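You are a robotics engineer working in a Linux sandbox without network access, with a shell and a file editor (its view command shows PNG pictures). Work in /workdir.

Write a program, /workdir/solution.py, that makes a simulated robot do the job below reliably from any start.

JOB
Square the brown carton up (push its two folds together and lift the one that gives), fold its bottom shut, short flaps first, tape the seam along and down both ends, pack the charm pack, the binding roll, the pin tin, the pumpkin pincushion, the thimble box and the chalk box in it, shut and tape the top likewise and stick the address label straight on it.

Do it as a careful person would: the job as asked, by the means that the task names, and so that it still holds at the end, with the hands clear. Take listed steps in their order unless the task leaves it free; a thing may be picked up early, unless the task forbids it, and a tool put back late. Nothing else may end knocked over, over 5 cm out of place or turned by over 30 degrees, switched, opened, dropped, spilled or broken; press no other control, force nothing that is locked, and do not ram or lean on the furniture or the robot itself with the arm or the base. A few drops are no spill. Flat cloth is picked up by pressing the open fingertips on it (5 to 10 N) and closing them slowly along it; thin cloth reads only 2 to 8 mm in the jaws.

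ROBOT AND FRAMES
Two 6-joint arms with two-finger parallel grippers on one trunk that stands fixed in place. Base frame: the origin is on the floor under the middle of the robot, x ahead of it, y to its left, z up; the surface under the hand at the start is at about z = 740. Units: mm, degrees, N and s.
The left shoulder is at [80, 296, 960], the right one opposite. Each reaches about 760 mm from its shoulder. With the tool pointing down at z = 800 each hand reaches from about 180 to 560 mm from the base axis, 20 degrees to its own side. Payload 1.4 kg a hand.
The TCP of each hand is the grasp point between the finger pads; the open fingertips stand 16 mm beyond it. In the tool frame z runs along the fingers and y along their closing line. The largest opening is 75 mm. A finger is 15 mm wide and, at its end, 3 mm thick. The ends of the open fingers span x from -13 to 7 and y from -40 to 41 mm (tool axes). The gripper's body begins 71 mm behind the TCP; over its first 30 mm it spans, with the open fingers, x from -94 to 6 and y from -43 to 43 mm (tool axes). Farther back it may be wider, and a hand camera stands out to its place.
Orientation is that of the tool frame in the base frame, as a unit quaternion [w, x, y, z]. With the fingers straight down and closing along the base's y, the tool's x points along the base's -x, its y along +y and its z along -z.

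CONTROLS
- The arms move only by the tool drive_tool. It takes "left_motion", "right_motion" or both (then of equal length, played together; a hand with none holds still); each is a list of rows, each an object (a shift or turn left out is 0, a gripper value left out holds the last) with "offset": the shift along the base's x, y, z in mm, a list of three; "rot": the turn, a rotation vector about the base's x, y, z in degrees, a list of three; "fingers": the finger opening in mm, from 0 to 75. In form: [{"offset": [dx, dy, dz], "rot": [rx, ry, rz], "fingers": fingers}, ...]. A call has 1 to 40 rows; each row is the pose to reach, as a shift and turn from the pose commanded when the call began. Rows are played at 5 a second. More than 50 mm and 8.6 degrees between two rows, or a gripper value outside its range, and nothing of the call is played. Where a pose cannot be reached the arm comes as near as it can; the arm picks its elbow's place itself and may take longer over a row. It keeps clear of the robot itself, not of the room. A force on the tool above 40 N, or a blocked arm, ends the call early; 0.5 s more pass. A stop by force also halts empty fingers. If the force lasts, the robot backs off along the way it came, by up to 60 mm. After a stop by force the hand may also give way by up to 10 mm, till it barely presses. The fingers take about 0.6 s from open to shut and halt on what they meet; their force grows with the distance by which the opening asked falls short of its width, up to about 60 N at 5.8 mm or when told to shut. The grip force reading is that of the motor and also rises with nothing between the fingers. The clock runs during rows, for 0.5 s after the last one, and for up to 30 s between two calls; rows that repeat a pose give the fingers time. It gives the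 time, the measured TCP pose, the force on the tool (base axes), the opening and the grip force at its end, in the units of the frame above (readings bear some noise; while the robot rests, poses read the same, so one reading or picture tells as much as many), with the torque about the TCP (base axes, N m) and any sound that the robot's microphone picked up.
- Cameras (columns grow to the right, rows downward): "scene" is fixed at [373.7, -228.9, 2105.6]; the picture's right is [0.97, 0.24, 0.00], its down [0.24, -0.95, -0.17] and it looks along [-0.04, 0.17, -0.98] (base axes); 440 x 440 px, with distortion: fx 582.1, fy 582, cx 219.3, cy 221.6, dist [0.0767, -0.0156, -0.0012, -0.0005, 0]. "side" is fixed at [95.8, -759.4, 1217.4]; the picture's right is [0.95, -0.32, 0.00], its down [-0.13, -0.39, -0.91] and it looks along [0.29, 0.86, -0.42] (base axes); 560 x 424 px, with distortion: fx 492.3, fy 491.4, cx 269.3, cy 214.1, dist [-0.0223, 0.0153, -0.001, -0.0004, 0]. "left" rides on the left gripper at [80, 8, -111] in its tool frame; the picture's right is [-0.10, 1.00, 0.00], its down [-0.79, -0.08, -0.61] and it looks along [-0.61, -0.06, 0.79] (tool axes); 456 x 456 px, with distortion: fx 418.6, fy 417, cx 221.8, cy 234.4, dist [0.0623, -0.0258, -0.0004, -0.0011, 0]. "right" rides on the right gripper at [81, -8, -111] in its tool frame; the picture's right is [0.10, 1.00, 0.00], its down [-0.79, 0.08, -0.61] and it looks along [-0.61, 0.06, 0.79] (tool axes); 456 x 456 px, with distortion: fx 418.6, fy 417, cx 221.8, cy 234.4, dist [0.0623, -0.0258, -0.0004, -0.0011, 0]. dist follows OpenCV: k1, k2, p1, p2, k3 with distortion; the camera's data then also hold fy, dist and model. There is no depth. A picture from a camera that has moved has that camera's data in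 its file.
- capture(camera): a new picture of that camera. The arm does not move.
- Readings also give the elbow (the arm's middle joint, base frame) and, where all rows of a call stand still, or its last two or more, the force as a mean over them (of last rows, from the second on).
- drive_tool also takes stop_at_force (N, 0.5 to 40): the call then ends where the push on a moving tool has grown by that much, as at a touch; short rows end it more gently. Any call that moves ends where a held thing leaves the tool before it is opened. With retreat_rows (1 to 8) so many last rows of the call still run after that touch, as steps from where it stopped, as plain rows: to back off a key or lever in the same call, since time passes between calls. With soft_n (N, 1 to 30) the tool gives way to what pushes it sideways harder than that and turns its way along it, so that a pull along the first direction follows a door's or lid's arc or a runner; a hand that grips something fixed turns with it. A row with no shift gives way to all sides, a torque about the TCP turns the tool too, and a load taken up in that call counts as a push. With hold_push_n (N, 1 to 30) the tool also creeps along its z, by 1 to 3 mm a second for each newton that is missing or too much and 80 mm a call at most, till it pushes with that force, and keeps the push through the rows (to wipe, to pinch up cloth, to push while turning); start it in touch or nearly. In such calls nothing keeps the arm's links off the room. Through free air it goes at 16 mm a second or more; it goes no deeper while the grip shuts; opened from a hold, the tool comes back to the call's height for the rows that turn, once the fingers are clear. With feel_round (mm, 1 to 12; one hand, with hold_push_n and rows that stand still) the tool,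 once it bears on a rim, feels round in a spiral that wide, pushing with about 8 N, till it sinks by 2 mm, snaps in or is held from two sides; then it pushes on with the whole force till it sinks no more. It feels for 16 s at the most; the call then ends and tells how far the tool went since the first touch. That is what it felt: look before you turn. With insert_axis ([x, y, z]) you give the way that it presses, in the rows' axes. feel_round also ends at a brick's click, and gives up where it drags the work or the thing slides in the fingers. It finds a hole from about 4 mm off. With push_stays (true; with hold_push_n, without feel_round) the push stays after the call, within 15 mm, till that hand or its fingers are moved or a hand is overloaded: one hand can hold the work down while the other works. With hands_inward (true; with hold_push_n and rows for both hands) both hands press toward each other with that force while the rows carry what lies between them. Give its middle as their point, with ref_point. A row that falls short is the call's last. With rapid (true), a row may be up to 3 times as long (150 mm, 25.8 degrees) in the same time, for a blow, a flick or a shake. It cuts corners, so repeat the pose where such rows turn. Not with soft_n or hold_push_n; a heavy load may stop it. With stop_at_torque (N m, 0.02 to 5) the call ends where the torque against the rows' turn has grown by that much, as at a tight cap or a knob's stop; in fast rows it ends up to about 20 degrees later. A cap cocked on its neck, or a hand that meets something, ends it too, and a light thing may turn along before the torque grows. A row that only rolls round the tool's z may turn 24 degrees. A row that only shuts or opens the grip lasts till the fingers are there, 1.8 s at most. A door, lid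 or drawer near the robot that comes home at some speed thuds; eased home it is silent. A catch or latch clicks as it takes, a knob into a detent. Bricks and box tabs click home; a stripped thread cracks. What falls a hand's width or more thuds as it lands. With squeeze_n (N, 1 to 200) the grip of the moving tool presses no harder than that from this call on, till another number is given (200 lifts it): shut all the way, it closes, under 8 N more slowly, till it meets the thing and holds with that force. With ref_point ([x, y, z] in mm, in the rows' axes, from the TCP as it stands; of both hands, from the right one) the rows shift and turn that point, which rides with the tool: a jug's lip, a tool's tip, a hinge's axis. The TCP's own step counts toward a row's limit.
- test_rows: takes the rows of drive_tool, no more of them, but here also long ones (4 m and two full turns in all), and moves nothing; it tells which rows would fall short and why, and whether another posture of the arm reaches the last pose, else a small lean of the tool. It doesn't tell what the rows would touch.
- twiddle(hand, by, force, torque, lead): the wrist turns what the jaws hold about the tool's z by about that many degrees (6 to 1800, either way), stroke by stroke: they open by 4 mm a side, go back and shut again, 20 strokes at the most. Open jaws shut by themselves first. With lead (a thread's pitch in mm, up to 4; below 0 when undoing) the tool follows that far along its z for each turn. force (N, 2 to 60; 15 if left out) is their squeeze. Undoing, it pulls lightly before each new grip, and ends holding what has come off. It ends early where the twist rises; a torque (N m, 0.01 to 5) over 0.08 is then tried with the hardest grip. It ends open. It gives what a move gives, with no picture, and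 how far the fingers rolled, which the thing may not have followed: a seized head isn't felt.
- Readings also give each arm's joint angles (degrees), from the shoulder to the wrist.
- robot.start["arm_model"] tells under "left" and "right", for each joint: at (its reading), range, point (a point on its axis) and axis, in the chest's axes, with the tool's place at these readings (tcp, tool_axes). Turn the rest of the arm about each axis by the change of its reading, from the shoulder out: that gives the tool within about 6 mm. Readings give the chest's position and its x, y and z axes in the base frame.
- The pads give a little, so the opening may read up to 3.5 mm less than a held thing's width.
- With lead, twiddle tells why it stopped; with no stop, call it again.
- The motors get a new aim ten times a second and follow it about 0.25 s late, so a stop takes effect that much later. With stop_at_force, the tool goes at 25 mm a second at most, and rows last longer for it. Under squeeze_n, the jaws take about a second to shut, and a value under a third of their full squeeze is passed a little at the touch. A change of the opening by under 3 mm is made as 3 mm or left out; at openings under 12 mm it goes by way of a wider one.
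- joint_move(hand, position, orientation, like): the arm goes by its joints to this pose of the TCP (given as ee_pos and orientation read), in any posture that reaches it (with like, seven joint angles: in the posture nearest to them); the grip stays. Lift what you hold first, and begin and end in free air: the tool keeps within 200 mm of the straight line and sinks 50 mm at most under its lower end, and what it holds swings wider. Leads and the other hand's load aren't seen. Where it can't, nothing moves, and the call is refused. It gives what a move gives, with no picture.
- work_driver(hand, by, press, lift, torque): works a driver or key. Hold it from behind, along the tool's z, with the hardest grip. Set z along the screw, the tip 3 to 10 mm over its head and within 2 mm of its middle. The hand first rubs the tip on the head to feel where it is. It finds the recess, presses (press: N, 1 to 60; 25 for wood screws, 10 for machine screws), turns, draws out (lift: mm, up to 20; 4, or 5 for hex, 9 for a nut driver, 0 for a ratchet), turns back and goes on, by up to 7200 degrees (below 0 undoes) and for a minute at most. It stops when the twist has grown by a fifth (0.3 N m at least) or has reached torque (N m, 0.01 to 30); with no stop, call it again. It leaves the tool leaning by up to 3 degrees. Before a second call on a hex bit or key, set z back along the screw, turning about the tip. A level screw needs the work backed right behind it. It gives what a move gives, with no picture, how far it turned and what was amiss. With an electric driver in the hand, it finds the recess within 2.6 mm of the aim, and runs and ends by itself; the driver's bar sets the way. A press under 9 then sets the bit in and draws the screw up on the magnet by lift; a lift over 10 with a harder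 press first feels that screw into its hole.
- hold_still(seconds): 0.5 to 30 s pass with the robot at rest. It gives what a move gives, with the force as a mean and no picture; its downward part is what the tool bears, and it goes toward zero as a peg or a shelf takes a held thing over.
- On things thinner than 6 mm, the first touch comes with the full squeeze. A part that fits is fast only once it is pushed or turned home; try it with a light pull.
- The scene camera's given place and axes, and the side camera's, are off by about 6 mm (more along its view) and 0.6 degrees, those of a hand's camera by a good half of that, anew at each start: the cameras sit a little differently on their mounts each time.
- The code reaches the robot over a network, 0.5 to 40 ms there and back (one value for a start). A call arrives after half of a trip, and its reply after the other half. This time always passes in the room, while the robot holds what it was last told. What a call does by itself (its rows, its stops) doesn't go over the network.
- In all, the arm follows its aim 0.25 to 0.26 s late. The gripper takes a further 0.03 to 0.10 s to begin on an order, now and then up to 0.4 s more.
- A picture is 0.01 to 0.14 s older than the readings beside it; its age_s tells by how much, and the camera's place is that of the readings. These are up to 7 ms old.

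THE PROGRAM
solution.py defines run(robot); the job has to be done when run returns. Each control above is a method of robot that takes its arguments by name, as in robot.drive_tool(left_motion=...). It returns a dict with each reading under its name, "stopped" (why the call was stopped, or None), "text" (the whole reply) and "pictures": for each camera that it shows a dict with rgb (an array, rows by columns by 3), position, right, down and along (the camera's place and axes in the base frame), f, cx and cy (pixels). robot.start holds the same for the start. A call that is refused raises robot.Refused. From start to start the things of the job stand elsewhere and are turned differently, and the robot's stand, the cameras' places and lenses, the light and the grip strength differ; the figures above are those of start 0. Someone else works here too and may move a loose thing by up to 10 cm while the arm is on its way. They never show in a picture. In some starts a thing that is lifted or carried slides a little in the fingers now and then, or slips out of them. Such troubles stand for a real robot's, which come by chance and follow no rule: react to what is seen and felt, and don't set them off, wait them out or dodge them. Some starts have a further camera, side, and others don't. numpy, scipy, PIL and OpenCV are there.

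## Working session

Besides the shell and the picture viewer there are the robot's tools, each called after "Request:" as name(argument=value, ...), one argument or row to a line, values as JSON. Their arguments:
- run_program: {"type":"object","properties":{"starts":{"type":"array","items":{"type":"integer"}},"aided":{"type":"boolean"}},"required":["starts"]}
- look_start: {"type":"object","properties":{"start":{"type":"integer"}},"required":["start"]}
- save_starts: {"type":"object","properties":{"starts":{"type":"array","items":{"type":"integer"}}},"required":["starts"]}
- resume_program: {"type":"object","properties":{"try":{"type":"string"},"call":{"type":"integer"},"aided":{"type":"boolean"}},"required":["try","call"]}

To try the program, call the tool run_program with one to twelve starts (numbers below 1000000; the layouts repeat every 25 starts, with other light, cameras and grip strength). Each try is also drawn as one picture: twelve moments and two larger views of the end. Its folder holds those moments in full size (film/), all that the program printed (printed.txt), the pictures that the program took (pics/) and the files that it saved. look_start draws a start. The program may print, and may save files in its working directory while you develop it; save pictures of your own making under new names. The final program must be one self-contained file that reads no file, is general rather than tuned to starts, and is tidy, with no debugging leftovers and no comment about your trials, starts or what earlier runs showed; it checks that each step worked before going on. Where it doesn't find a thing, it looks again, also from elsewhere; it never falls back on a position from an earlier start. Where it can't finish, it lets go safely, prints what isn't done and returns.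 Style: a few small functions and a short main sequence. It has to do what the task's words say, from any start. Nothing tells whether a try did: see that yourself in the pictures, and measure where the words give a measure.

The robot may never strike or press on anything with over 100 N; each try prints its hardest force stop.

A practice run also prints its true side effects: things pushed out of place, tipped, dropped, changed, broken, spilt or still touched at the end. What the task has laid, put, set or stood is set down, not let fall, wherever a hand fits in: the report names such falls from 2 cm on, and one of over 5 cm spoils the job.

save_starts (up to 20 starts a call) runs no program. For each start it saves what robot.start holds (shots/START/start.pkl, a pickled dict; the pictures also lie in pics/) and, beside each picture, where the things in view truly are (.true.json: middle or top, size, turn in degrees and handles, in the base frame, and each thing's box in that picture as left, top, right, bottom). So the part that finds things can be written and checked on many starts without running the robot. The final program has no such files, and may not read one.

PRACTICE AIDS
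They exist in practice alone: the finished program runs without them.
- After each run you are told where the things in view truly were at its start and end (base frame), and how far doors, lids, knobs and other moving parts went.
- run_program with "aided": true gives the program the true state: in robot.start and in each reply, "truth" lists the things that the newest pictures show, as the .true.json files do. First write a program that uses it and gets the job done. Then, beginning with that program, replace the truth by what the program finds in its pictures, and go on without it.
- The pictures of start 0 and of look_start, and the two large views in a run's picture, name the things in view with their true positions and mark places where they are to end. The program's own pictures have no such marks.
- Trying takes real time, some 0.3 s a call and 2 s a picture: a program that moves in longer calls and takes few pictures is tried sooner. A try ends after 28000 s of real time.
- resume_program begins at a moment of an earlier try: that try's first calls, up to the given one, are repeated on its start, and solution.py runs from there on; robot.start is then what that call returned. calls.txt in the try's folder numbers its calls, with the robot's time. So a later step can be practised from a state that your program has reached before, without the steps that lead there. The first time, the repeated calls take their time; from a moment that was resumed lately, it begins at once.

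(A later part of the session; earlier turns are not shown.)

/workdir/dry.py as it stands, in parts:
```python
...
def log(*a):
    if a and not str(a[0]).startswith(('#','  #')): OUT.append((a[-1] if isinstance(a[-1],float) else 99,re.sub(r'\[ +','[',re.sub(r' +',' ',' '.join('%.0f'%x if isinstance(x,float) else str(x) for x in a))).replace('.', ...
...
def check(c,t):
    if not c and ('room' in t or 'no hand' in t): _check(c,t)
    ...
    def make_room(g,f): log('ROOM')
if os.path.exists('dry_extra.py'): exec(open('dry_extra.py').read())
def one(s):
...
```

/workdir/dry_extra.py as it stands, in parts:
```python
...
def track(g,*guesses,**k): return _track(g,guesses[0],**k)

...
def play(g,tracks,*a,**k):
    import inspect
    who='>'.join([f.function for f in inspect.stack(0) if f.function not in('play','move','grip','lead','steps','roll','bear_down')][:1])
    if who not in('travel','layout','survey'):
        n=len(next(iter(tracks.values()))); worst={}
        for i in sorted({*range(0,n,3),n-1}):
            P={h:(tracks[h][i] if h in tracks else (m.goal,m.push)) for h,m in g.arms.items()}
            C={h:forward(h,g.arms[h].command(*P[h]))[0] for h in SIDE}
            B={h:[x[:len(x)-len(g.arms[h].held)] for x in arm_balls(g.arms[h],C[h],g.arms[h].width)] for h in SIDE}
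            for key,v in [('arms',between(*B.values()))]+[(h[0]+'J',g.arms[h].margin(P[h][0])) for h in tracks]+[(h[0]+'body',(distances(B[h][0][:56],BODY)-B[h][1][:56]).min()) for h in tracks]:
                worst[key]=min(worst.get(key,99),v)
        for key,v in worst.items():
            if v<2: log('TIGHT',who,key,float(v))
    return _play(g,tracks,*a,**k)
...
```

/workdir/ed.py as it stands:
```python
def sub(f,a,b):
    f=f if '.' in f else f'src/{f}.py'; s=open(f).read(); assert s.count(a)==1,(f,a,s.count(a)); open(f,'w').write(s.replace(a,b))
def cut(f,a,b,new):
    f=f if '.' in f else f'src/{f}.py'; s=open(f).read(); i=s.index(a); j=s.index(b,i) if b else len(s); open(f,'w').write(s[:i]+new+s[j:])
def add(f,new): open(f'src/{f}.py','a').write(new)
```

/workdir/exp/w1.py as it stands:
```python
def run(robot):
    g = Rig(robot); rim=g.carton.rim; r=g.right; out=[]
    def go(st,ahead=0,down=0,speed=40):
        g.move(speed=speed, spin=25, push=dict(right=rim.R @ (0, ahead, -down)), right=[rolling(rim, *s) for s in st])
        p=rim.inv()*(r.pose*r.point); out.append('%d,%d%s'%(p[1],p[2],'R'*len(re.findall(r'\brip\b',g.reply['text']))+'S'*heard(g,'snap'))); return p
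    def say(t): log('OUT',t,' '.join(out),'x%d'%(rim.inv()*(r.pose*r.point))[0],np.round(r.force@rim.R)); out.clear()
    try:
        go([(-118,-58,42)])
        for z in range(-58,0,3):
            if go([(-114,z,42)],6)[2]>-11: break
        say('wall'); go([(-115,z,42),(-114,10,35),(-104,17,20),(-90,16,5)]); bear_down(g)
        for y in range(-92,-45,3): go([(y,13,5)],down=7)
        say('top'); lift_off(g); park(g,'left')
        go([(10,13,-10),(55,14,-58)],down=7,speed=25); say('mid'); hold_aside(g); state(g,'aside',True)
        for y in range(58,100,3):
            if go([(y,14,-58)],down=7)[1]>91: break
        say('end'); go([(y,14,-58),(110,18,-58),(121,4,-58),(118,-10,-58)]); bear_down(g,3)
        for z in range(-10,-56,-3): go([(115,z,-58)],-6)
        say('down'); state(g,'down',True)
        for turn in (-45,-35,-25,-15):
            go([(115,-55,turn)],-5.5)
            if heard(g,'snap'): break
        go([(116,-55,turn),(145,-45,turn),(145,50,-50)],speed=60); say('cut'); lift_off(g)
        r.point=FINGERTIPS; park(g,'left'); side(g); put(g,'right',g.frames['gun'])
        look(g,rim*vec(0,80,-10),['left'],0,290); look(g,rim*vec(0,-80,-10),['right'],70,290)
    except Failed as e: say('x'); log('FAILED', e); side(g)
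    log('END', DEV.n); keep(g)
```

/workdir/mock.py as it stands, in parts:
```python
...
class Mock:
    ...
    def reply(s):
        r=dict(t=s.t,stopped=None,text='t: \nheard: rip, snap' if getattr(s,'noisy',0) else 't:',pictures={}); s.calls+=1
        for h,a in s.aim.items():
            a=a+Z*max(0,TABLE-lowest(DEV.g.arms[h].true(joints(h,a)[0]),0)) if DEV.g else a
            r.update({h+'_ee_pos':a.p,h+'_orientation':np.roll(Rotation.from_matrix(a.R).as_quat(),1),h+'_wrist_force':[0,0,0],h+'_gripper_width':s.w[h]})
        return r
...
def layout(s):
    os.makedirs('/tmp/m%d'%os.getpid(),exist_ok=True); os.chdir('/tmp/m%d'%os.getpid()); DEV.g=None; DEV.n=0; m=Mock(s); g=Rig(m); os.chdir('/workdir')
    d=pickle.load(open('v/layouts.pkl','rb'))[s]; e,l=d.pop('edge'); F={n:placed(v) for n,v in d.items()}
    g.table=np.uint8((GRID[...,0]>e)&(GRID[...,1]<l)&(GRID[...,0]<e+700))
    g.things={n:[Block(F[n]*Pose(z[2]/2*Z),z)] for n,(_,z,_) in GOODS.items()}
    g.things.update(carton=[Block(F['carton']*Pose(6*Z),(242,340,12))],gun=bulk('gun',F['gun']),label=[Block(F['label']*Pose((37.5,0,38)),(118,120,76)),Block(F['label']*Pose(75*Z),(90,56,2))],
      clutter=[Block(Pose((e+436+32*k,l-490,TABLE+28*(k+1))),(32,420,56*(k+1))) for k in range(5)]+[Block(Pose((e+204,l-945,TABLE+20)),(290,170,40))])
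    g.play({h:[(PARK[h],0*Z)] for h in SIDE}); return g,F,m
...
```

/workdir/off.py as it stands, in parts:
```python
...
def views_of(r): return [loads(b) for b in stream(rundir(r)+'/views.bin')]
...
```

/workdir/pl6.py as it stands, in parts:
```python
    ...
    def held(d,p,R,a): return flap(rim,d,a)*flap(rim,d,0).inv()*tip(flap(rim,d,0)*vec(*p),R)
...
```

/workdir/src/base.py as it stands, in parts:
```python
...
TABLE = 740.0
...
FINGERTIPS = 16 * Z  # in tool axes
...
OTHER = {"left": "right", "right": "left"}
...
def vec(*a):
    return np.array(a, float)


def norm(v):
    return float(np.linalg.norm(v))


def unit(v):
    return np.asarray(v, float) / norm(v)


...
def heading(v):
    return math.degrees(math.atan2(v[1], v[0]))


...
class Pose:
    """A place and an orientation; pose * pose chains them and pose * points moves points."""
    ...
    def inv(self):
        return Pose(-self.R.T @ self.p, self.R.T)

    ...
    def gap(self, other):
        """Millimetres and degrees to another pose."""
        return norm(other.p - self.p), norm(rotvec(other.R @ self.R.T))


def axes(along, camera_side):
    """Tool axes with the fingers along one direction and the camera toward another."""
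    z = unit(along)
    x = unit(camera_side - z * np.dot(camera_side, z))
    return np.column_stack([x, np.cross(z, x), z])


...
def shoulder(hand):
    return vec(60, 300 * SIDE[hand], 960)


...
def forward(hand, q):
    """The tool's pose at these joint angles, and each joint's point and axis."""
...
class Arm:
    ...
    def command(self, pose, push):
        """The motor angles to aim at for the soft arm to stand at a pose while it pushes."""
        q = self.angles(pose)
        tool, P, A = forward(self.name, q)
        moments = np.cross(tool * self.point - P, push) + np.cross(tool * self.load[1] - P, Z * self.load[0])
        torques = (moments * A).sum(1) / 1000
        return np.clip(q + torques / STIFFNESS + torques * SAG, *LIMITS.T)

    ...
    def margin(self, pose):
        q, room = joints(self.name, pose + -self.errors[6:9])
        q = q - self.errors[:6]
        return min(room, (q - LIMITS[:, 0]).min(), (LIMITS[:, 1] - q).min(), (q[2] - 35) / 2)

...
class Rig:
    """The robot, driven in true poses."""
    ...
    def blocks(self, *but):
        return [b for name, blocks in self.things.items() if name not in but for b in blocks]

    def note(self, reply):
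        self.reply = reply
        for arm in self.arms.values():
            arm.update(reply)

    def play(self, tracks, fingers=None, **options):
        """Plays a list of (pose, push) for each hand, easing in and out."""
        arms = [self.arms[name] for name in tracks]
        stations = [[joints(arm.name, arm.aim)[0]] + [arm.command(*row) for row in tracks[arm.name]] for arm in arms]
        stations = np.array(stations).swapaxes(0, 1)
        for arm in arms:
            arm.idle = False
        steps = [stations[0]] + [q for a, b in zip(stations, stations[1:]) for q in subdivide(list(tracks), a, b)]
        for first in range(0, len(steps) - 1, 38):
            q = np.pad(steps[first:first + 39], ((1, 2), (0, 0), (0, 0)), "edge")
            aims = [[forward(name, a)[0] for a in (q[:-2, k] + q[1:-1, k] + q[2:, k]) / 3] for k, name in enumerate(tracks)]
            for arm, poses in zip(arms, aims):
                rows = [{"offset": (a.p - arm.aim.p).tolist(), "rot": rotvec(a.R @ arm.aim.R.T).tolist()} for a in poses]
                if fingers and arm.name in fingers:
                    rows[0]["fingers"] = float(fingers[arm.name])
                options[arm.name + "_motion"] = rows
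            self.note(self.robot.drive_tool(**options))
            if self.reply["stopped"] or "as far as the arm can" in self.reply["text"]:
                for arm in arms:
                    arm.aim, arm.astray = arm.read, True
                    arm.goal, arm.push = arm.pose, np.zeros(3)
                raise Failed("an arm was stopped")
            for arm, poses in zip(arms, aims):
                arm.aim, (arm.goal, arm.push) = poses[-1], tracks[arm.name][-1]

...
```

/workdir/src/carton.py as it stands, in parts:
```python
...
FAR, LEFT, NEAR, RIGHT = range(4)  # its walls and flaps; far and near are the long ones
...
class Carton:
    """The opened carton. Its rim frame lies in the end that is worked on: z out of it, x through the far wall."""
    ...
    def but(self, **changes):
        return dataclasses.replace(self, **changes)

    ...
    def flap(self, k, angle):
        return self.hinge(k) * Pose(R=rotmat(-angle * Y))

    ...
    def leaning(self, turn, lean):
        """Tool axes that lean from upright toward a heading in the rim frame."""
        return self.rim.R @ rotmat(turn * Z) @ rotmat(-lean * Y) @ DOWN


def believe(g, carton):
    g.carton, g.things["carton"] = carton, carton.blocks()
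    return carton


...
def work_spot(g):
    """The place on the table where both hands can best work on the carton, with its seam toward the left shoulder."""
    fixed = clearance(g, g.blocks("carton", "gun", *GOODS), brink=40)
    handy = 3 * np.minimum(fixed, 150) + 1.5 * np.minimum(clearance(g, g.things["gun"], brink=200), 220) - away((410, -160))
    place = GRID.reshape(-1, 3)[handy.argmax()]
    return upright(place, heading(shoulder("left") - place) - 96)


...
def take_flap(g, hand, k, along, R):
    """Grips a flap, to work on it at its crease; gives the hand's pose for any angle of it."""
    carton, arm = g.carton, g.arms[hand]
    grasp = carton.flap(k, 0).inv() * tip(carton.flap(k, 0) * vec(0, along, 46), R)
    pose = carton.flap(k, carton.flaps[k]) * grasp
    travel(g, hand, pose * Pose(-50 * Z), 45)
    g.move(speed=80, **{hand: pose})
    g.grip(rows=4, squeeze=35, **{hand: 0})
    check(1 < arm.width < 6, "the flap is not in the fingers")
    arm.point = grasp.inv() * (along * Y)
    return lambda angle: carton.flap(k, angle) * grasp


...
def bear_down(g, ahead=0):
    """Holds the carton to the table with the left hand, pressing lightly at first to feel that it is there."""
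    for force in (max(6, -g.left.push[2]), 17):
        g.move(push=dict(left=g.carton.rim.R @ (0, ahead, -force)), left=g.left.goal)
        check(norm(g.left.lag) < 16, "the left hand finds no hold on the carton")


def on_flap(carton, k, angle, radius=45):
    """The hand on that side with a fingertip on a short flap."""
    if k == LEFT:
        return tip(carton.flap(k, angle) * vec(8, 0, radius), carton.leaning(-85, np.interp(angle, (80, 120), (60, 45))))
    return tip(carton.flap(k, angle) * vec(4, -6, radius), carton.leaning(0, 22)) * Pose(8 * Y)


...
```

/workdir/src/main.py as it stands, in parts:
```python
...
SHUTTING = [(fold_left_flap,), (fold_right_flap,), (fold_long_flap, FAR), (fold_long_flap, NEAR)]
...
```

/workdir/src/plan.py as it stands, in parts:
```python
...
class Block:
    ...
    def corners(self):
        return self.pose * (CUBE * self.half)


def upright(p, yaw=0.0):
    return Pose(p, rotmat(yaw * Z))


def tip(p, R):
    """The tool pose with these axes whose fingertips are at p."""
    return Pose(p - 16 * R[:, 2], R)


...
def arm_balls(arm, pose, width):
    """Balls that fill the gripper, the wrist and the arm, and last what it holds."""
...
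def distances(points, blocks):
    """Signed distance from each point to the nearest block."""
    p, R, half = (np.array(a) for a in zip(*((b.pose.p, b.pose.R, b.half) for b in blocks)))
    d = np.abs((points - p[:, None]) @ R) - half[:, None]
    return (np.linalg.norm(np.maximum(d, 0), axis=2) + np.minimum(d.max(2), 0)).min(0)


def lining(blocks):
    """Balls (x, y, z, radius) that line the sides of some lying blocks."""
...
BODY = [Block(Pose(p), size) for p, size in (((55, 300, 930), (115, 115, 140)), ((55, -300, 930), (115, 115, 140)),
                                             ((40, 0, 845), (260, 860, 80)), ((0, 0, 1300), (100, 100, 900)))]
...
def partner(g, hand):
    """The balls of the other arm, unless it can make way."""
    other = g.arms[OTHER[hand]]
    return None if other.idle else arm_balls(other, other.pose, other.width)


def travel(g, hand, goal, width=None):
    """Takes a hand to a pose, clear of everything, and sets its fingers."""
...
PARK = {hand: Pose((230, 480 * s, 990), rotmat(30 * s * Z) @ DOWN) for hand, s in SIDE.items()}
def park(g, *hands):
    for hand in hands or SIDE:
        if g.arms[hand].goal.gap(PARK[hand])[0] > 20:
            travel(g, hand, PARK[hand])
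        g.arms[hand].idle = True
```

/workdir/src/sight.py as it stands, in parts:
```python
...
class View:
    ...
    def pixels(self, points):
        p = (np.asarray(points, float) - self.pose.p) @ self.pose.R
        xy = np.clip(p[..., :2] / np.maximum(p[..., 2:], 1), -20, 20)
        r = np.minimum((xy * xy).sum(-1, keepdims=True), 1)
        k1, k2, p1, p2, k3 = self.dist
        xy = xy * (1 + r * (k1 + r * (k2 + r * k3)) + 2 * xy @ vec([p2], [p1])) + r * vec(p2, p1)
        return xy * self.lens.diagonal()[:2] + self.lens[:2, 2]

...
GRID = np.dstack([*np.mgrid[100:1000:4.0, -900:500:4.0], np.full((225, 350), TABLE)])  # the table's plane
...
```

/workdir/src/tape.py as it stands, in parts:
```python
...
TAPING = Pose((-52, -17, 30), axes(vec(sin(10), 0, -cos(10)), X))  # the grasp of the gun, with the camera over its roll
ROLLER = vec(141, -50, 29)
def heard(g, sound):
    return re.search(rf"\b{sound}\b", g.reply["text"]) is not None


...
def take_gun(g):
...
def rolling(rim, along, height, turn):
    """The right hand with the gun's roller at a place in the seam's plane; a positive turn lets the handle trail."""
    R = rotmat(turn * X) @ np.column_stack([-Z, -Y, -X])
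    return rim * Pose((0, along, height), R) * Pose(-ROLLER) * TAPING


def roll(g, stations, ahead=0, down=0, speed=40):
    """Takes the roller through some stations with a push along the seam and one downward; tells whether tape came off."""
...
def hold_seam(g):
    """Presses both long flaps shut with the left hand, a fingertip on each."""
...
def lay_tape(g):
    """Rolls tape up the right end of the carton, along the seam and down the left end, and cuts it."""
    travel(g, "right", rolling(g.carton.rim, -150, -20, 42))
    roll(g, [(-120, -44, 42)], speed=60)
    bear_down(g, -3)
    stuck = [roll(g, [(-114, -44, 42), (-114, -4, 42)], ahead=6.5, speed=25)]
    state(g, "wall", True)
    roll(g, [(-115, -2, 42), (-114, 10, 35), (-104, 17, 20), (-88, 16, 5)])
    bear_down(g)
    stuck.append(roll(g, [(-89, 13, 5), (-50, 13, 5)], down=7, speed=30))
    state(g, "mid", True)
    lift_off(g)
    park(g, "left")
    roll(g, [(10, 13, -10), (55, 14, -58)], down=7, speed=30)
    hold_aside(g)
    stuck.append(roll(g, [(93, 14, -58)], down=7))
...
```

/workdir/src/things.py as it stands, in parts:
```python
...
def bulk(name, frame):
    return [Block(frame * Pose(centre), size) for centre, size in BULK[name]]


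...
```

```bash
cd /workdir && ./st 076_2 383 387; python3 - <<'E'
import cv2,glob,numpy as np
fs=sorted(glob.glob('runs/076_start2/film/*.png')); print([f.split('/')[-1] for f in fs], cv2.imread(fs[0]).shape)
E
```

```text
383 [-2 15 13] e[-2 -10 8] P[0 -3 -17] F[0 0 16] w26 | [-1 -122 -46] e[-1 -2 -2] P[0 0 0] F[0 -1 -5] w21
384 [-4 16 13] e[-4 -9 8] P[0 -3 -17] F[-1 1 15] w26 | [-11 -117 -52] e[-11 1 6] P[0 0 0] F[0 -1 0] w0
385 [-4 16 13] e[-4 -9 8] P[0 -3 -17] F[1 0 16] w26 | [-45 -50 -30] e[-45 64 28] P[0 6 0] F[-2 5 1] w0
386 [-4 16 13] e[-4 -9 8] P[0 -3 -17] F[0 0 16] w26 | [-47 -49 -27] e[-47 65 28] P[0 6 0] F[0 0 -1] w0
387 [-4 16 13] e[-4 -9 8] P[0 -3 -17] F[0 0 17] w26 | [-47 -48 -25] e[-47 66 27] P[0 6 0] F[1 0 -1] w0
['00_738s.png', '01_738s.png', '02_779s.png', '03_779s.png', '04_821s.png', '05_821s.png', '06_866s.png', '07_866s.png', '08_913s.png', '09_913s.png', '10_940s.png', '11_940s.png'] (400, 640, 3)
```

```bash
cd /workdir && python3 - <<'E'
from ed import *
sub('exp/w1.py',"g = Rig(robot); rim=g.carton.rim; r=g.right; out=[]","""g = Rig(robot); r=g.right; out=[]; g.homes=dict(g.frames)
    take_gun(g); r.point = TAPING.inv() * ROLLER; track(g, g.carton, hands=["left"], skew=1, flaps=3); hold_seam(g); rim=g.carton.rim
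    travel(g, "right", rolling(rim, -150, -20, 42)); roll(g, [(-120, -44, 42)], speed=60); bear_down(g, -3)""")
sub('exp/w1.py',"heard(g,'snap'))); return p","heard(g,'snap'))); check(norm(r.lag)<30,'off'); return p")
E
./mk exp/w1.py @073_2:330
```

```text
runs/073_start2
```

Request:
resume_program(
  try="073_start2",
  call=330,
  aided=true,
)

```text
start 2: the program ran to its end; ended at 854 s after 74 calls; force stops 0; side effects: order carton back bottom is still touched; order carton front bottom is still touched; picture: runs/077_start2/film.png
truly, at the start (base frame, mm): brown carton middle [498.0, -199.0, 742.0], turned -112.0 degrees; charm pack middle [481.0, -40.0, 752.0], turned -3.0 degrees; brown carton inside top [457.0, -182.0, 813.0], turned -112.0 degrees; binding roll middle [403.0, 49.0, 759.0], turned 14.0 degrees; pin tin middle [510.0, 64.0, 750.0], turned 35.0 degrees; pumpkin pincushion middle [529.0, 160.0, 756.0], turned -86.0 degrees; thimble box middle [636.0, -56.0, 756.0], turned -116.0 degrees; chalk box middle [632.0, 58.0, 750.0], turned -110.0 degrees; address label middle [722.0, 67.0, 815.0], turned -95.0 degrees; brown carton front bottom flap middle [418.0, -166.0, 742.0], turned to 0.0 degrees (shut 90.0, open 0.0); brown carton left bottom flap middle [433.0, -140.0, 748.0], turned to 0.0 degrees (shut 90.0, open 0.0); brown carton back bottom flap middle [366.0, -296.0, 751.0], turned to 0.0 degrees (shut 90.0, open 0.0); brown carton right bottom flap middle [358.0, -326.0, 744.0], turned to -0.0 degrees (shut 90.0, open 0.0); brown carton left wall middle [510.0, -171.0, 748.0], turned to 2.0 degrees (shut 90.0, open 0.0); brown carton back wall middle [446.0, -328.0, 751.0], turned to 178.0 degrees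 (shut 90.0, open 0.0); brown carton left top flap middle [586.0, -202.0, 748.0], turned to 0.0 degrees (shut 90.0, open 0.0)
truly, at the end (base frame, mm): brown carton middle [354.0, -181.0, 861.0], turned -61.0 degrees; charm pack middle [420.0, 167.0, 752.0], turned -2.0 degrees; brown carton inside top [417.0, -146.0, 906.0], turned -61.0 degrees; binding roll middle [403.0, 49.0, 759.0], turned 14.0 degrees; pin tin middle [510.0, 64.0, 750.0], turned 35.0 degrees; pumpkin pincushion middle [529.0, 160.0, 756.0], turned -86.0 degrees; thimble box middle [639.0, -55.0, 756.0], turned -114.0 degrees; chalk box middle [632.0, 58.0, 750.0], turned -110.0 degrees; address label middle [722.0, 67.0, 815.0], turned -95.0 degrees; brown carton front bottom flap middle [384.0, -165.0, 923.0], turned to 72.5 degrees (shut 90.0, open 0.0); brown carton back bottom flap middle [450.0, -128.0, 923.0], turned to 72.5 degrees (shut 90.0, open 0.0); brown carton left bottom flap middle [385.0, -89.0, 909.0], turned to 88.5 degrees (shut 90.0, open 0.0); brown carton right bottom flap middle [449.0, -204.0, 909.0], turned to 88.5 degrees (shut 90.0, open 0.0); brown carton back wall middle [480.0, -112.0, 861.0], turned to 90.2 degrees (shut 90.0, open 0.0); brown carton left wall middle [367.0, -58.0, 861.0], turned to 89.8 degrees (shut 90.0, open 0.0); brown carton right wall middle [467.0, -235.0, 861.0], turned to 89.8 degrees (shut 90.0, open 0.0)
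truly, parts that move: brown carton front bottom flap turns from 90 (shut) to 0 (open) degrees: 0 at the start, 0 to 90.3 on the way, 72.5 at the end; brown carton left bottom flap turns from 90 (shut) to 0 (open) degrees: 0 at the start, 0 to 90 on the way, 88.5 at the end; brown carton back bottom flap turns from 90 (shut) to 0 (open) degrees: 0 at the start, 0 to 90.3 on the way, 72.5 at the end; brown carton right bottom flap turns from 90 (shut) to 0 (open) degrees: -0 at the start, -0 to 90 on the way, 88.5 at the end; brown carton left wall turns from 90 (shut) to 0 (open) degrees: 2 at the start, 2 to 89.8 on the way, 89.8 at the end; brown carton back wall turns from 90 (shut) to 0 (open) degrees: 178 at the start, 90.2 to 178 on the way, 90.2 at the end; brown carton left top flap turns from 90 (shut) to 0 (open) degrees: 0 at the start, 0 to 0 on the way, 0 at the end; brown carton right wall turns from 90 (shut) to 0 (open) degrees: 89.6 at the start, 89.6 to 89.8 on the way, 89.8 at the end
```

```bash
cd /workdir; ./lg seam | grep -v heard; ls runs/077_start2/pics | grep png | tail -8
```

```text
== runs/077_start2/
#360 seam 2 
#365 seam 7 
#368 seam 8 
#375 seam 14 
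#379 seam held carton[360 -191 861] y-60 t90 BB=90 BW=90 FB=90 LB=90 RB=90
roll (-120, -44, 42) [-1 -123 -46] [1 -2 -4]
OUT wall -121,-54 -113,-56 -112,-54 -112,-53 -112,-51R -112,-48 -112,-44 -112,-42 -112,-39 -112,-35R -112,-33 -112,-29 -112,-27 -112,-25 -112,-21 -112,-18R -112,-16 -112,-13 -112,-9 x0 [-1 -4 -6]
OUT x x22 [-1 -0 0]
FAILED an arm was stopped
END 404
388_scene.png
390_right.png
401_scene.png
403_right.png
410_left.png
411_scene.png
433_side.png
459_side.png
```

```bash
cd /workdir; stat -c '%y %n' exp/w1.py runs/077_start2/log.txt runs/076_start2/log.txt | cut -c12-19,36-; ./lg 'OUT wall' | cut -c1-400; grep -A1 'OUT wall' runs/077_start2/log.txt | tail -1 | cut -c1-500; ./st 077_2 401 404; ./crop '*side' 120 0 340 330 1.5 2 0
```

```text
02:19:48 exp/w1.py
02:22:37 runs/077_start2/log.txt
01:30:47 runs/076_start2/log.txt
== runs/077_start2/
OUT wall -121,-54 -113,-56 -112,-54 -112,-53 -112,-51R -112,-48 -112,-44 -112,-42 -112,-39 -112,-35R -112,-33 -112,-29 -112,-27 -112,-25 -112,-21 -112,-18R -112,-16 -112,-13 -112,-9 x0 [-1 -4 -6]
 #403 drive_tool stopped in row 27 (right hand): the held thing left the tool; the commanded pose is now the measured one ['heard: snap, thud', 'stopped in row 27 (right hand): the held thing left the tool; the commanded
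OUT x x22 [-1 -0 0]
FAILED an arm was stopped
END 404
 #403 drive_tool stopped in row 27 (right hand): the held thing left the tool; the commanded pose is now the measured one ['heard: snap, thud', 'stopped in row 27 (right hand): the held thing left the tool; the commanded pose is now the measured one']
401 [-2 15 13] e[-2 -10 8] P[0 -3 -17] F[0 0 15] w26 | [-1 -112 -14] e[-1 2 -4] P[0 6 0] F[0 -6 -6] w21
402 [-2 15 13] e[-2 -10 8] P[0 -3 -17] F[0 0 16] w26 | [0 -113 -9] e[0 1 -2] P[0 6 0] F[-1 -4 -6] w21
403 [1 -3 40] e[1 -28 35] P[0 -3 -17] F[0 2 3] w26 | [23 -110 50] e[0 0 0] P[0 0 0] F[-1 0 0] w0
404 [1 -3 40] e[1 -28 35] P[0 -3 -17] F[0 2 3] w26 | [23 -110 50] e[0 0 0] P[0 0 0] F[-1 0 0] w0
```

View /workdir/v/a.png

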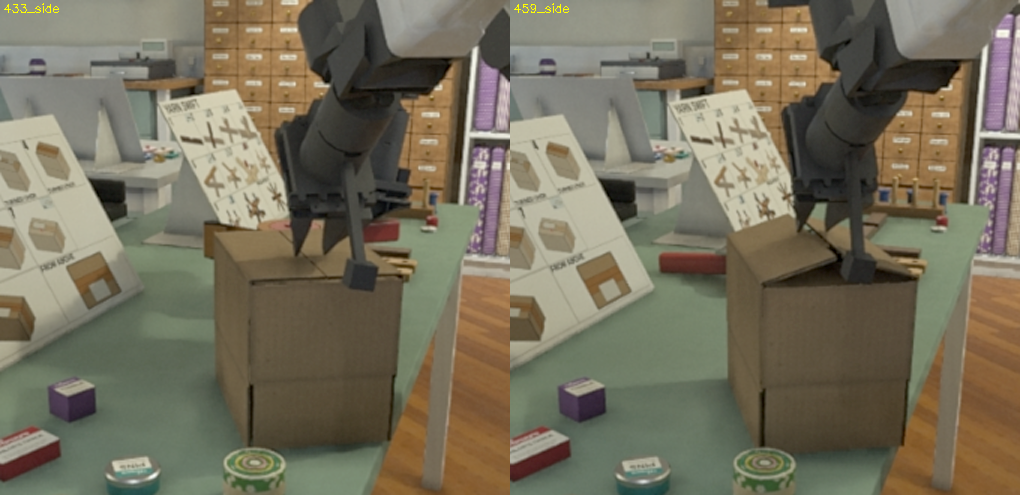

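```bash
cd /workdir; ./st 076_2 451 453; for r in 058 061 070; do stat -c '%y %n' runs/${r}_*/log.txt runs/${r}_*/pics/000_scene.png | sort | cut -c12-19 | sed -n '1p;$p' | tr '\n' ' '; echo $r; done; cat > /tmp/a.py <<'E'
exec(open('/workdir/mock.py').read())
for s in range(25):
    g,F,m=layout(s); g.frames=F; sp=work_spot(g); e=GRID[g.table>0]
    print(s,'spot',sp.p[:2].astype(int),int(heading(sp.R[:,0])),'edge',int(e[:,0].min()),int(e[:,1].max()),'label',F['label'].p[:2].astype(int),end=' | ' if s%2==0 else '\n')
E
python3 /tmp/a.py
```

```text
451 [55 70 13] e[0 -2 10] P[0 3 -17] F[1 -1 18] w0 | [-13 55 -44] e[-13 -60 11] P[0 -6 0] F[0 0 0] w0
452 [55 70 13] e[0 -2 10] P[0 3 -17] F[0 -1 19] w0 | [-4 147 10] e[0 0 0] P[0 0 0] F[-1 -1 -1] w0
453 [55 70 13] e[0 -2 10] P[0 3 -17] F[0 -1 19] w0 | [-4 147 10] e[0 0 0] P[0 0 0] F[-1 -1 -1] w0
00:00:00 20:21:09 058
00:00:00 21:34:30 061
00:12:34 00:12:34 070
0 spot [388 -76] 35 edge 156 352 label [531 205] | 1 spot [424 -96] 36 edge 316 336 label [625 195]
2 spot [ 428 -160] 32 edge 320 184 label [722  67] | 3 spot [ 432 -160] 32 edge 324 204 label [681  55]
4 spot [ 408 -160] 31 edge 220 244 label [581 105] | 5 spot [ 408 -160] 31 edge 216 156 label [631   7]
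6 spot [ 424 -160] 32 edge 316 292 label [720 181] | 7 spot [392 -72] 35 edge 180 340 label [564 233]
8 spot [ 432 -160] 32 edge 324 288 label [702 149] | 9 spot [ 408 -160] 31 edge 232 196 label [596  68]
10 spot [ 408 -160] 31 edge 216 248 label [622 100] | 11 spot [ 408 -160] 31 edge 168 248 label [509 161]
12 spot [ 408 -160] 31 edge 220 188 label [581  55] | 13 spot [ 392 -112] 32 edge 268 336 label [631 205]
14 spot [ 408 -160] 31 edge 228 252 label [502  63] | 15 spot [ 408 -160] 31 edge 276 148 label [623 -19]
16 spot [ 428 -160] 32 edge 320 148 label [736 -13] | 17 spot [ 408 -160] 31 edge 216 148 label [583  55]
18 spot [ 408 -160] 31 edge 228 204 label [592 107] | 19 spot [400 -64] 37 edge 172 352 label [560 246]
20 spot [ 408 -156] 31 edge 228 268 label [581 155] | 21 spot [ 408 -160] 31 edge 212 188 label [624  86]
22 spot [ 488 -160] 36 edge 380 176 label [655  51] | 23 spot [ 408 -148] 31 edge 220 288 label [586 187]
24 spot [ 404 -128] 32 edge 284 328 label [681 193] | stat: cannot statx 'runs/070_*/pics/000_scene.png': No such file or directory
```

```bash
cd /workdir && python3 - <<'E'
from ed import *
sub('base','''                for arm in arms:
                    arm.aim, arm.astray = arm.read, True''','''                for arm in self.arms.values() if self.reply["stopped"] else arms:
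                    arm.aim, arm.astray = arm.read, True''')
sub('carton','travel(g, hand, pose * Pose(-50 * Z), 45)','travel(g, hand, pose + 42 * carton.flap(k, carton.flaps[k]).R[:, 2], 45)')
sub('tape','''[(-114, -44, 42), (-114, -4, 42)], ahead=6.5, speed=25)]''','''[(-114, -46, 42), (-114, -44, 42), (-114, -10, 42)], ahead=6.5, speed=20)]''')
sub('tape','roll(g, [(-120, -44, 42)], speed=60)','roll(g, [(-117, -46, 42)], speed=60)')
sub('tape','[(-115, -2, 42), (-114, 10, 35)','[(-115, -10, 42), (-114, 10, 35)')
E
cat > feas.py <<'E'
# feasibility of the fixed-attitude moves over work spots
import sys
a=sys.argv; sys.argv=['','pass','0']
exec(open('/workdir/dry.py').read().split('ims=[]')[0])
def travel(g,hand,goal,width=None):
    import inspect
    arm=g.arms[hand]; who=inspect.stack(0)[1].function
    if who!='park':
        v=min(arm.margin(goal),gap(arm,goal,width or arm.width,g.blocks(),(),partner(g,hand)))
        if v<2: log('TIGHT',who,'go'+hand[0],float(v))
    arm.idle=False; arm.goal=goal; arm.push=0*Z; arm.aim=forward(hand,arm.command(goal,0*Z))[0]; g.robot.r.aim[hand]=arm.aim
    if width is not None: g.robot.r.w[hand]=width
    g.note(g.robot.r.reply()); o=g.arms[OTHER[hand]]
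    if o.idle and who!='park': park(g,o.name)
def track(g,c,*a,**k): park(g); return believe(g,c)
def keep(g): pass
def job(xyw):
    global OUT
    OUT=[]; g,F,m=layout(4); m.noisy=1; g.things={}; p=vec(*xyw[:2],TABLE); g.spot=upright(p,heading(shoulder('left')-p)-96+xyw[2]); res=[]
    for foot in(0,90):
        c=Carton(g.spot,foot=foot); believe(g,c.but(rim=g.spot+c.height*Z)); OUT=[]
        for s in SHUTTING: s[0](g,*s[1:])
        r=g.right; r.point=TAPING.inv()*ROLLER; r.held=lining(bulk('gun',TAPING.inv())); r.load=4.3,TAPING.inv()*vec(24,-5,29)
        hold_seam(g); lay_tape(g); r.point=FINGERTIPS; r.held=r.held[:0]; r.load=0,0*Z; park(g)
        res+=[(v,('T' if foot else 'B')+t[5:].rsplit(' ',1)[0]) for v,t in OUT if t.startswith('TIGHT')]
    return res
P=list(itertools.product((385,410,440,480),(-200,-160,-120,-80),(-8,0,8))); R=multiprocessing.Pool(2).map(job,P)
keys=sorted({k for r in R for v,k in r if v<-1})
for k in keys:
    V=np.array([min([9]+[v for v,t in r if t==k]) for r in R]).reshape(4,4,3)
    print(k,' | '.join('%d: '%x+' '.join('%d[%s]'%(y,','.join('%d'%v if v<0 else '' for v in vs)) for y,vs in zip((200,160,120,80),row) if vs.min()<-1) for x,row in zip((385,410,440,480),V) if row.min()<-1))
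E
python3 - <<'E'
from ed import *
sub('dry_extra.py',"who='>'.join([f.function for f","who='>'.join([f.function+(':%d'%(f.lineno-f.frame.f_code.co_firstlineno) if f.function not in('travel','layout','survey') else '') for f")
E
head -5 off.py | cut -c1-200; time python3 feas.py
```

```text
# offline access to the sources and to recorded views
import os,glob,sys
os.chdir('/workdir')
exec(''.join(open(f'src/{n}.py').read() for n in 'base plan sight things carton tape goods main dev'.split() if os.path.exists(f'src/{n}.py')))
def log(*a): pass
B crease gor 480: 120[,,-5] 80[,0,-10]
B crease:5 arms 385: 200[-1,,] 160[-6,,] 120[-11,0,] 80[-14,-3,] | 410: 160[-1,,] 120[-5,,] 80[-7,,] | 440: 80[-1,,]
B crease:5 rJ 480: 120[,,-1] 80[,,-8]
B crease:7 arms 385: 160[-3,,] 120[-8,,] 80[-11,,] | 410: 120[-1,,] 80[-4,,]
B crease:7 lbody 385: 200[,,-4] 160[,,-14] 120[,-3,-24] 80[,-15,-24] | 410: 120[,,-9] 80[,0,-20]
B fold_long_flap:11 lbody 385: 200[,-4,-14] 160[,-2,-21] 120[,-2,-22] 80[,-8,-19] | 410: 200[,,-3] 160[,,-3] 120[,,-10] 80[,,-18]
B fold_long_flap:14 lbody 385: 160[,,-5] 120[,,-11] 80[,,-15]
B fold_long_flap:8 lbody 385: 200[,-2,-21] 160[,-9,-23] 120[,-11,-20] 80[-3,-10,-17] | 410: 200[,,-5] 160[,,-11] 120[,-1,-16] 80[,-7,-18] | 440: 80[,,-3]
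B fold_right_flap:5 lbody 385: 200[,,-15] 160[,-3,-25] 120[,-16,-29] 80[-5,-26,-26] | 410: 160[,,-10] 120[,-1,-21] 80[,-14,-28] | 440: 120[,,-2] 80[,,-13]
B fold_right_flap:7 rJ 480: 80[,0,-8]
B hold_aside gol 440: 120[-1,,] | 480: 80[-1,,]
B lay_tape gor 480: 200[,,-19] 160[,,-12] 120[,,-10] 80[,,-13]
B lay_tape:15 rbody 385: 200[,,-3] 160[,,-12] 120[,-2,-17] 80[,-10,-23] | 410: 80[,,-7]
B lay_tape:17 arms 385: 80[-1,,]
B lay_tape:17 rbody 385: 200[,,-19] 160[,-5,-26] 120[,-14,-33] 80[0,-21,-38] | 410: 160[,,-9] 120[,-2,-16] 80[,-8,-21] | 440: 80[,,-2]
B lay_tape:19 rbody 385: 200[,,-13] 160[,0,-20] 120[,-9,-26] 80[,-15,-31] | 410: 160[,,-3] 120[,,-10] 80[,-2,-15]
B lay_tape:22 rbody 385: 200[,,-5] 160[,,-13] 120[,-3,-19] 80[,-8,-23] | 410: 120[,,-1] 80[,,-7]
B lay_tape:25 arms 385: 160[-23,,] 120[-25,,] 80[-22,,] | 410: 120[-26,,] 80[-25,,] | 440: 80[-28,,]
B lay_tape:25 rbody 385: 200[,,-19] 160[,-5,-26] 120[,-15,-32] 80[0,-21,-38] | 410: 160[,,-9] 120[,-1,-15] 80[,-8,-21] | 440: 80[,,-2]
B lay_tape:3 rJ 480: 200[,,-9] 160[,,-8] 120[,,-8] 80[,,-8]
B lift_off:1 arms 385: 160[-22,,] 120[-24,,] 80[-19,,] | 410: 120[-25,,] 80[-24,,] | 440: 80[-27,,]
B take_flap gor 480: 80[,,-1]
T crease gol 385: 120[,,-2] 80[,,-12]
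T crease:5 arms 385: 200[-1,,] 160[-7,,] 120[-11,0,] 80[-14,-3,] | 410: 160[-1,,] 120[-5,,] 80[-8,,] | 440: 80[-1,,]
T crease:5 lbody 385: 80[,,-5]
T crease:7 arms 385: 160[-4,,] 120[-9,,] 80[-12,0,] | 410: 120[-2,,] 80[-5,,]
T crease:7 lbody 385: 200[,,-7] 160[,,-17] 120[,-6,-27] 80[,-19,-37] | 410: 160[,,-2] 120[,,-12] 80[,-3,-23] | 440: 80[,,-3]
T fold_long_flap:11 lJ 385: 160[-5,-2,0] 120[-12,-9,-6] 80[-20,-16,-13] | 410: 160[-2,,] 120[-8,-5,-3] 80[-15,-12,-9] | 440: 120[-4,-1,] 80[-10,-7,-5] | 480: 80[-4,-1,]
T fold_long_flap:11 lbody 385: 200[-21,-38,-53] 160[-30,-46,-54] 120[-40,-51,-53] 80[-48,-48,-59] | 410: 200[-5,-22,-36] 160[-15,-30,-42] 120[-24,-38,-48] 80[-34,-46,-49] | 440: 200[,-2,-15] 160[,-10,-21] 120[-5,-18,-28] 80[-15,-26,-34] | 480: 80[,,-4]
T fold_long_flap:14 lJ 385: 160[-1,,] 120[-8,-5,-3] 80[-15,-12,-9] | 410: 120[-5,-2,0] 80[-11,-8,-6] | 440: 120[-1,,] 80[-7,-4,-1] | 480: 80[-1,,]
T fold_long_flap:14 lbody 385: 200[-18,-35,-44] 160[-27,-42,-44] 120[-37,-39,-50] 80[-37,-44,-47] | 410: 200[-2,-19,-33] 160[-11,-27,-40] 120[-21,-35,-39] 80[-32,-37,-38] | 440: 200[,,-12] 160[,-7,-19] 120[-1,-15,-25] 80[-12,-23,-32] | 480: 80[,,-2]
T fold_long_flap:8 lbody 385: 200[,-5,-24] 160[,-14,-31] 120[-2,-23,-39] 80[-13,-32,-46] | 410: 200[,,-7] 160[,,-14] 120[,-6,-21] 80[,-15,-29] | 440: 80[,,-7]
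T fold_right_flap:5 lbody 385: 200[,,-19] 160[,-8,-27] 120[,-20,-32] 80[-9,-33,-36] | 410: 200[,,-4] 160[,,-14] 120[,-6,-25] 80[,-19,-34] | 440: 120[,,-6] 80[,0,-18]
T lay_tape gor 480: 200[,,-8] 160[,,-4] 120[,,-3] 80[,,-8]
T lay_tape:15 rbody 385: 200[,,-3] 160[,,-12] 120[,-4,-17] 80[,-10,-23] | 410: 80[,,-7]
T lay_tape:17 rbody 385: 200[,,-19] 160[,-7,-26] 120[,-14,-33] 80[,-20,-38] | 410: 160[,,-9] 120[,-1,-16] 80[,-7,-21] | 440: 80[,,-1]
T lay_tape:19 rbody 385: 200[,,-13] 160[,-2,-20] 120[,-9,-26] 80[,-14,-31] | 410: 160[,,-3] 120[,,-10] 80[,-1,-15]
T lay_tape:22 rbody 385: 200[,,-5] 160[,,-13] 120[,-2,-19] 80[,-7,-23] | 410: 120[,,-1] 80[,,-7]
T lay_tape:25 arms 385: 200[-10,,] 160[-13,,] 120[-17,,] 80[-19,-3,] | 410: 200[-15,,] 160[-9,,] 120[-19,,] 80[-19,,] | 440: 160[-14,,] 120[-15,,] 80[-23,,] | 480: 160[-14,,] 120[-16,,] 80[-15,,]
T lay_tape:25 rbody 385: 200[,,-19] 160[,-5,-26] 120[,-14,-32] 80[0,-20,-38] | 410: 160[,,-9] 120[,-2,-16] 80[,-8,-21] | 440: 80[,,-1]
T lay_tape:3 rJ 480: 200[,,-2]
T leave_flap:2 lbody 385: 160[,,-2] 120[,,-9] 80[,,-16]
T leave_flap:3 lbody 385: 160[,,-2] 120[,,-8] 80[,,-16]
T leave_flap:5 lbody 385: 200[,,-11] 160[,,-19] 120[,,-28] 80[,-9,-37] | 410: 160[,,-1] 120[,,-10] 80[,,-19]
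T lift_off:1 arms 385: 200[-6,,] 160[-10,,] 120[-14,,] 80[-17,-3,] | 410: 200[-13,,] 160[-6,,] 120[-15,,] 80[-16,,] | 440: 160[-12,,] 120[-12,,] 80[-19,,] | 480: 160[-14,,] 120[-14,,] 80[-13,,]
T take_flap gol 385: 80[,,-2]
T take_flap:6 lbody 385: 160[,,-5] 120[,,-11] 80[,,-17]
T take_flap:7 lbody 385: 160[,,-5] 120[,,-11] 80[,,-17]
real	0m48.793s
user	1m34.272s
sys	0m0.497s
```

```bash
cd /workdir && cat > /tmp/a.py <<'E'
exec(open('/workdir/off.py').read())
v=[v for v in views_of('061_0') if v.name=='scene'][0]
im=cv2.resize(v.rgb,None,fx=3,fy=3,interpolation=cv2.INTER_CUBIC); im=(255*(im/255)**.55).astype('uint8')
for b in BODY[:3]:
    cv2.polylines(im,[cv2.convexHull(np.int32(v.pixels(b.corners[1::2])*3))],1,(255,255,0))
f=cv2.imread(sorted(glob.glob('runs/077_start2/film/*.png'))[7])[...,::-1]
a=im[:1000,:640]; a=cv2.resize(a,None,fx=.6,fy=.6,interpolation=cv2.INTER_AREA); f=cv2.resize(f,(960,600))
cv2.imwrite('v/a.png',np.hstack([a,f])[...,::-1])
E
python3 /tmp/a.py; grep -h -o "row [0-9]*: the arm would meet[^;]*" runs/*/log.txt | sed 's/row [0-9]*: //' | sort | uniq -c
```

```text
      7 the arm would meet the other arm
      4 the arm would meet the ro
      2 the arm would meet the robot'
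      2 the arm would meet the robot's bo
     20 the arm would meet the robot's body
```

View /workdir/v/a.png

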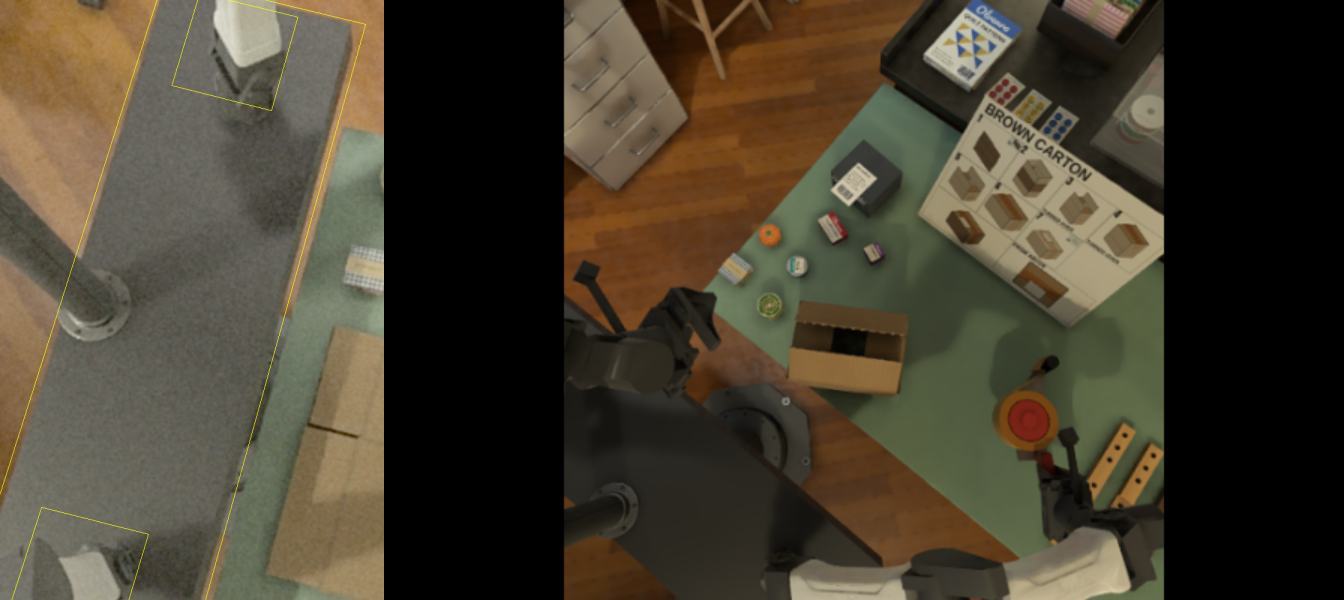

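```bash
cd /workdir && cat > exp/w2.py <<'E'

def run(robot):
    g = Rig(robot); g.play({h: [(a.pose + 40 * Z, 0 * Z), (PARK[h], 0 * Z)] for h, a in g.arms.items()}, dict(left=10, right=22))
    p=vec(460,-190,TABLE); spot=upright(p,heading(shoulder('left')-p)-96); T=Carton(spot+104*Z,foot=90); B=Carton(spot+172*Z)
    def flap(c,k,a): return c.flap(k,a)*(c.flap(k,0).inv()*tip(c.flap(k,0)*vec(0,82*(1-k),46),c.leaning(-90,66)))
    def probe(tag,hand,pose,*ds):
        try: travel(g,hand,pose)
        except Failed as e: return log(tag,e)
        a=g.arms[hand]; o=g.arms[OTHER[hand]]
        for d in ds:
            t=robot.test_rows(**{hand+'_motion':[dict(offset=list(5.*k*unit(d))) for k in range(1,41)]})['text']
            m=re.search(r'row (\d+): ([^;]*)',t)
            if not m: log(tag,d,t[:150]); continue
            P,r=arm_balls(a,a.aim+5*int(m[1])*unit(d),a.width); D=np.array([distances(P[:56],[b])-r[:56] for b in BODY]); O=arm_balls(o,o.aim,o.width); E=cdist(P,O[0])-r[:,None]-O[1]
            b,i=np.unravel_index(D.argmin(),D.shape); log(tag,d,'row',m[1],m[2][-25:],'body%d ball%d %.0f'%(b,i,D.min()),np.round(P[i]),'arms %.0f'%E.min(),*np.unravel_index(E.argmin(),E.shape))
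    probe('far79','left',flap(T,FAR,79),(-1,0,0),(-1,-.5,-.2))
    probe('near0','left',flap(T,NEAR,0),(-1,0,0),(-1,0,.2))
    probe('Bfar','left',flap(B,FAR,60),(-1,0,0),(-1,0,-.3))
    probe('ledge','left',on_flap(B,LEFT,85,3),(-1,0,0),(-1,0,-.4),(-1,1,-.3)); park(g,'left')
    probe('end','right',rolling(B.rim,117,-9,-58),(-1,0,0),(-1,.6,0))
    probe('endT','right',rolling(T.rim,117,-50,-58),(-1,0,0),(-1,0,-.3))
    probe('aside','left',tip(T.rim*vec(100,72,3),axes(T.rim.R@(-5,-6.6,-5.6),T.rim.R@(-.5,.7,-.6))),(-1,-.5,0),(-1,0,.5)); park(g)
    probe('hold','right',tip(B.flap(RIGHT,0)*vec(0,0,46),B.leaning(0,30)),(-1,0,0))
    probe('crease','left',on_flap(B,LEFT,118),(.5,-1,0),(0,-1,.3))
E
./mk exp/w2.py
```

```text
(no output)
```

Request:
run_program(
  starts=[2],
  aided=true,
)

```text
start 2: the program ran to its end; ended at 54 s after 31 calls; force stops 0; side effects: none; picture: runs/078_start2/film.png
truly, at the start (base frame, mm): brown carton middle [498.0, -199.0, 742.0], turned -112.0 degrees; charm pack middle [481.0, -40.0, 752.0], turned -3.0 degrees; brown carton inside top [457.0, -182.0, 813.0], turned -112.0 degrees; binding roll middle [403.0, 49.0, 759.0], turned 14.0 degrees; pin tin middle [510.0, 64.0, 750.0], turned 35.0 degrees; pumpkin pincushion middle [529.0, 160.0, 756.0], turned -86.0 degrees; thimble box middle [636.0, -56.0, 756.0], turned -116.0 degrees; chalk box middle [632.0, 58.0, 750.0], turned -110.0 degrees; address label middle [722.0, 67.0, 815.0], turned -95.0 degrees; brown carton front bottom flap middle [418.0, -166.0, 742.0], turned to 0.0 degrees (shut 90.0, open 0.0); brown carton left bottom flap middle [433.0, -140.0, 748.0], turned to 0.0 degrees (shut 90.0, open 0.0); brown carton back bottom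 flap middle [366.0, -296.0, 751.0], turned to 0.0 degrees (shut 90.0, open 0.0); brown carton right bottom flap middle [358.0, -326.0, 744.0], turned to -0.0 degrees (shut 90.0, open 0.0); brown carton left wall middle [510.0, -171.0, 748.0], turned to 2.0 degrees (shut 90.0, open 0.0); brown carton back wall middle [446.0, -328.0, 751.0], turned to 178.0 degrees (shut 90.0, open 0.0); brown carton left top flap middle [586.0, -202.0, 748.0], turned to 0.0 degrees (shut 90.0, open 0.0)
truly, at the end (base frame, mm): brown carton middle [498.0, -199.0, 742.0], turned -112.0 degrees; charm pack middle [481.0, -40.0, 752.0], turned -3.0 degrees; brown carton inside top [457.0, -182.0, 813.0], turned -112.0 degrees; binding roll middle [403.0, 49.0, 759.0], turned 14.0 degrees; pin tin middle [510.0, 64.0, 750.0], turned 35.0 degrees; pumpkin pincushion middle [529.0, 160.0, 756.0], turned -86.0 degrees; thimble box middle [636.0, -56.0, 756.0], turned -116.0 degrees; chalk box middle [632.0, 58.0, 750.0], turned -110.0 degrees; address label middle [722.0, 67.0, 815.0], turned -95.0 degrees; brown carton left bottom flap middle [433.0, -140.0, 748.0], turned to 0.0 degrees (shut 90.0, open 0.0); brown carton front bottom flap middle [418.0, -166.0, 742.0], turned to 0.0 degrees (shut 90.0, open 0.0); brown carton left wall middle [510.0, -171.0, 748.0], turned to 2.0 degrees (shut 90.0, open 0.0); brown carton back bottom flap middle [366.0, -296.0, 751.0], turned to 0.0 degrees (shut 90.0, open 0.0); brown carton back wall middle [446.0, -328.0, 751.0], turned to 178.0 degrees (shut 90.0, open 0.0); brown carton back top flap middle [526.0, -361.0, 751.0], turned to 0.0 degrees (shut 90.0, open 0.0); brown carton left top flap middle [586.0, -202.0, 748.0], turned to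 0.0 degrees (shut 90.0, open 0.0)
truly, parts that move: brown carton front bottom flap turns from 90 (shut) to 0 (open) degrees: 0 at the start, 0 to 0 on the way, 0 at the end; brown carton left bottom flap turns from 90 (shut) to 0 (open) degrees: 0 at the start, 0 to 0 on the way, 0 at the end; brown carton back bottom flap turns from 90 (shut) to 0 (open) degrees: 0 at the start, 0 to 0 on the way, 0 at the end; brown carton right bottom flap turns from 90 (shut) to 0 (open) degrees: -0 at the start, -0 to -0 on the way, -0 at the end; brown carton left wall turns from 90 (shut) to 0 (open) degrees: 2 at the start, 2 to 2 on the way, 2 at the end; brown carton back wall turns from 90 (shut) to 0 (open) degrees: 178 at the start, 178 to 178 on the way, 178 at the end; brown carton left top flap turns from 90 (shut) to 0 (open) degrees: 0 at the start, 0 to 0 on the way, 0 at the end; brown carton back top flap turns from 90 (shut) to 0 (open) degrees: 0 at the start, 0 to 0 on the way, 0 at the end
```

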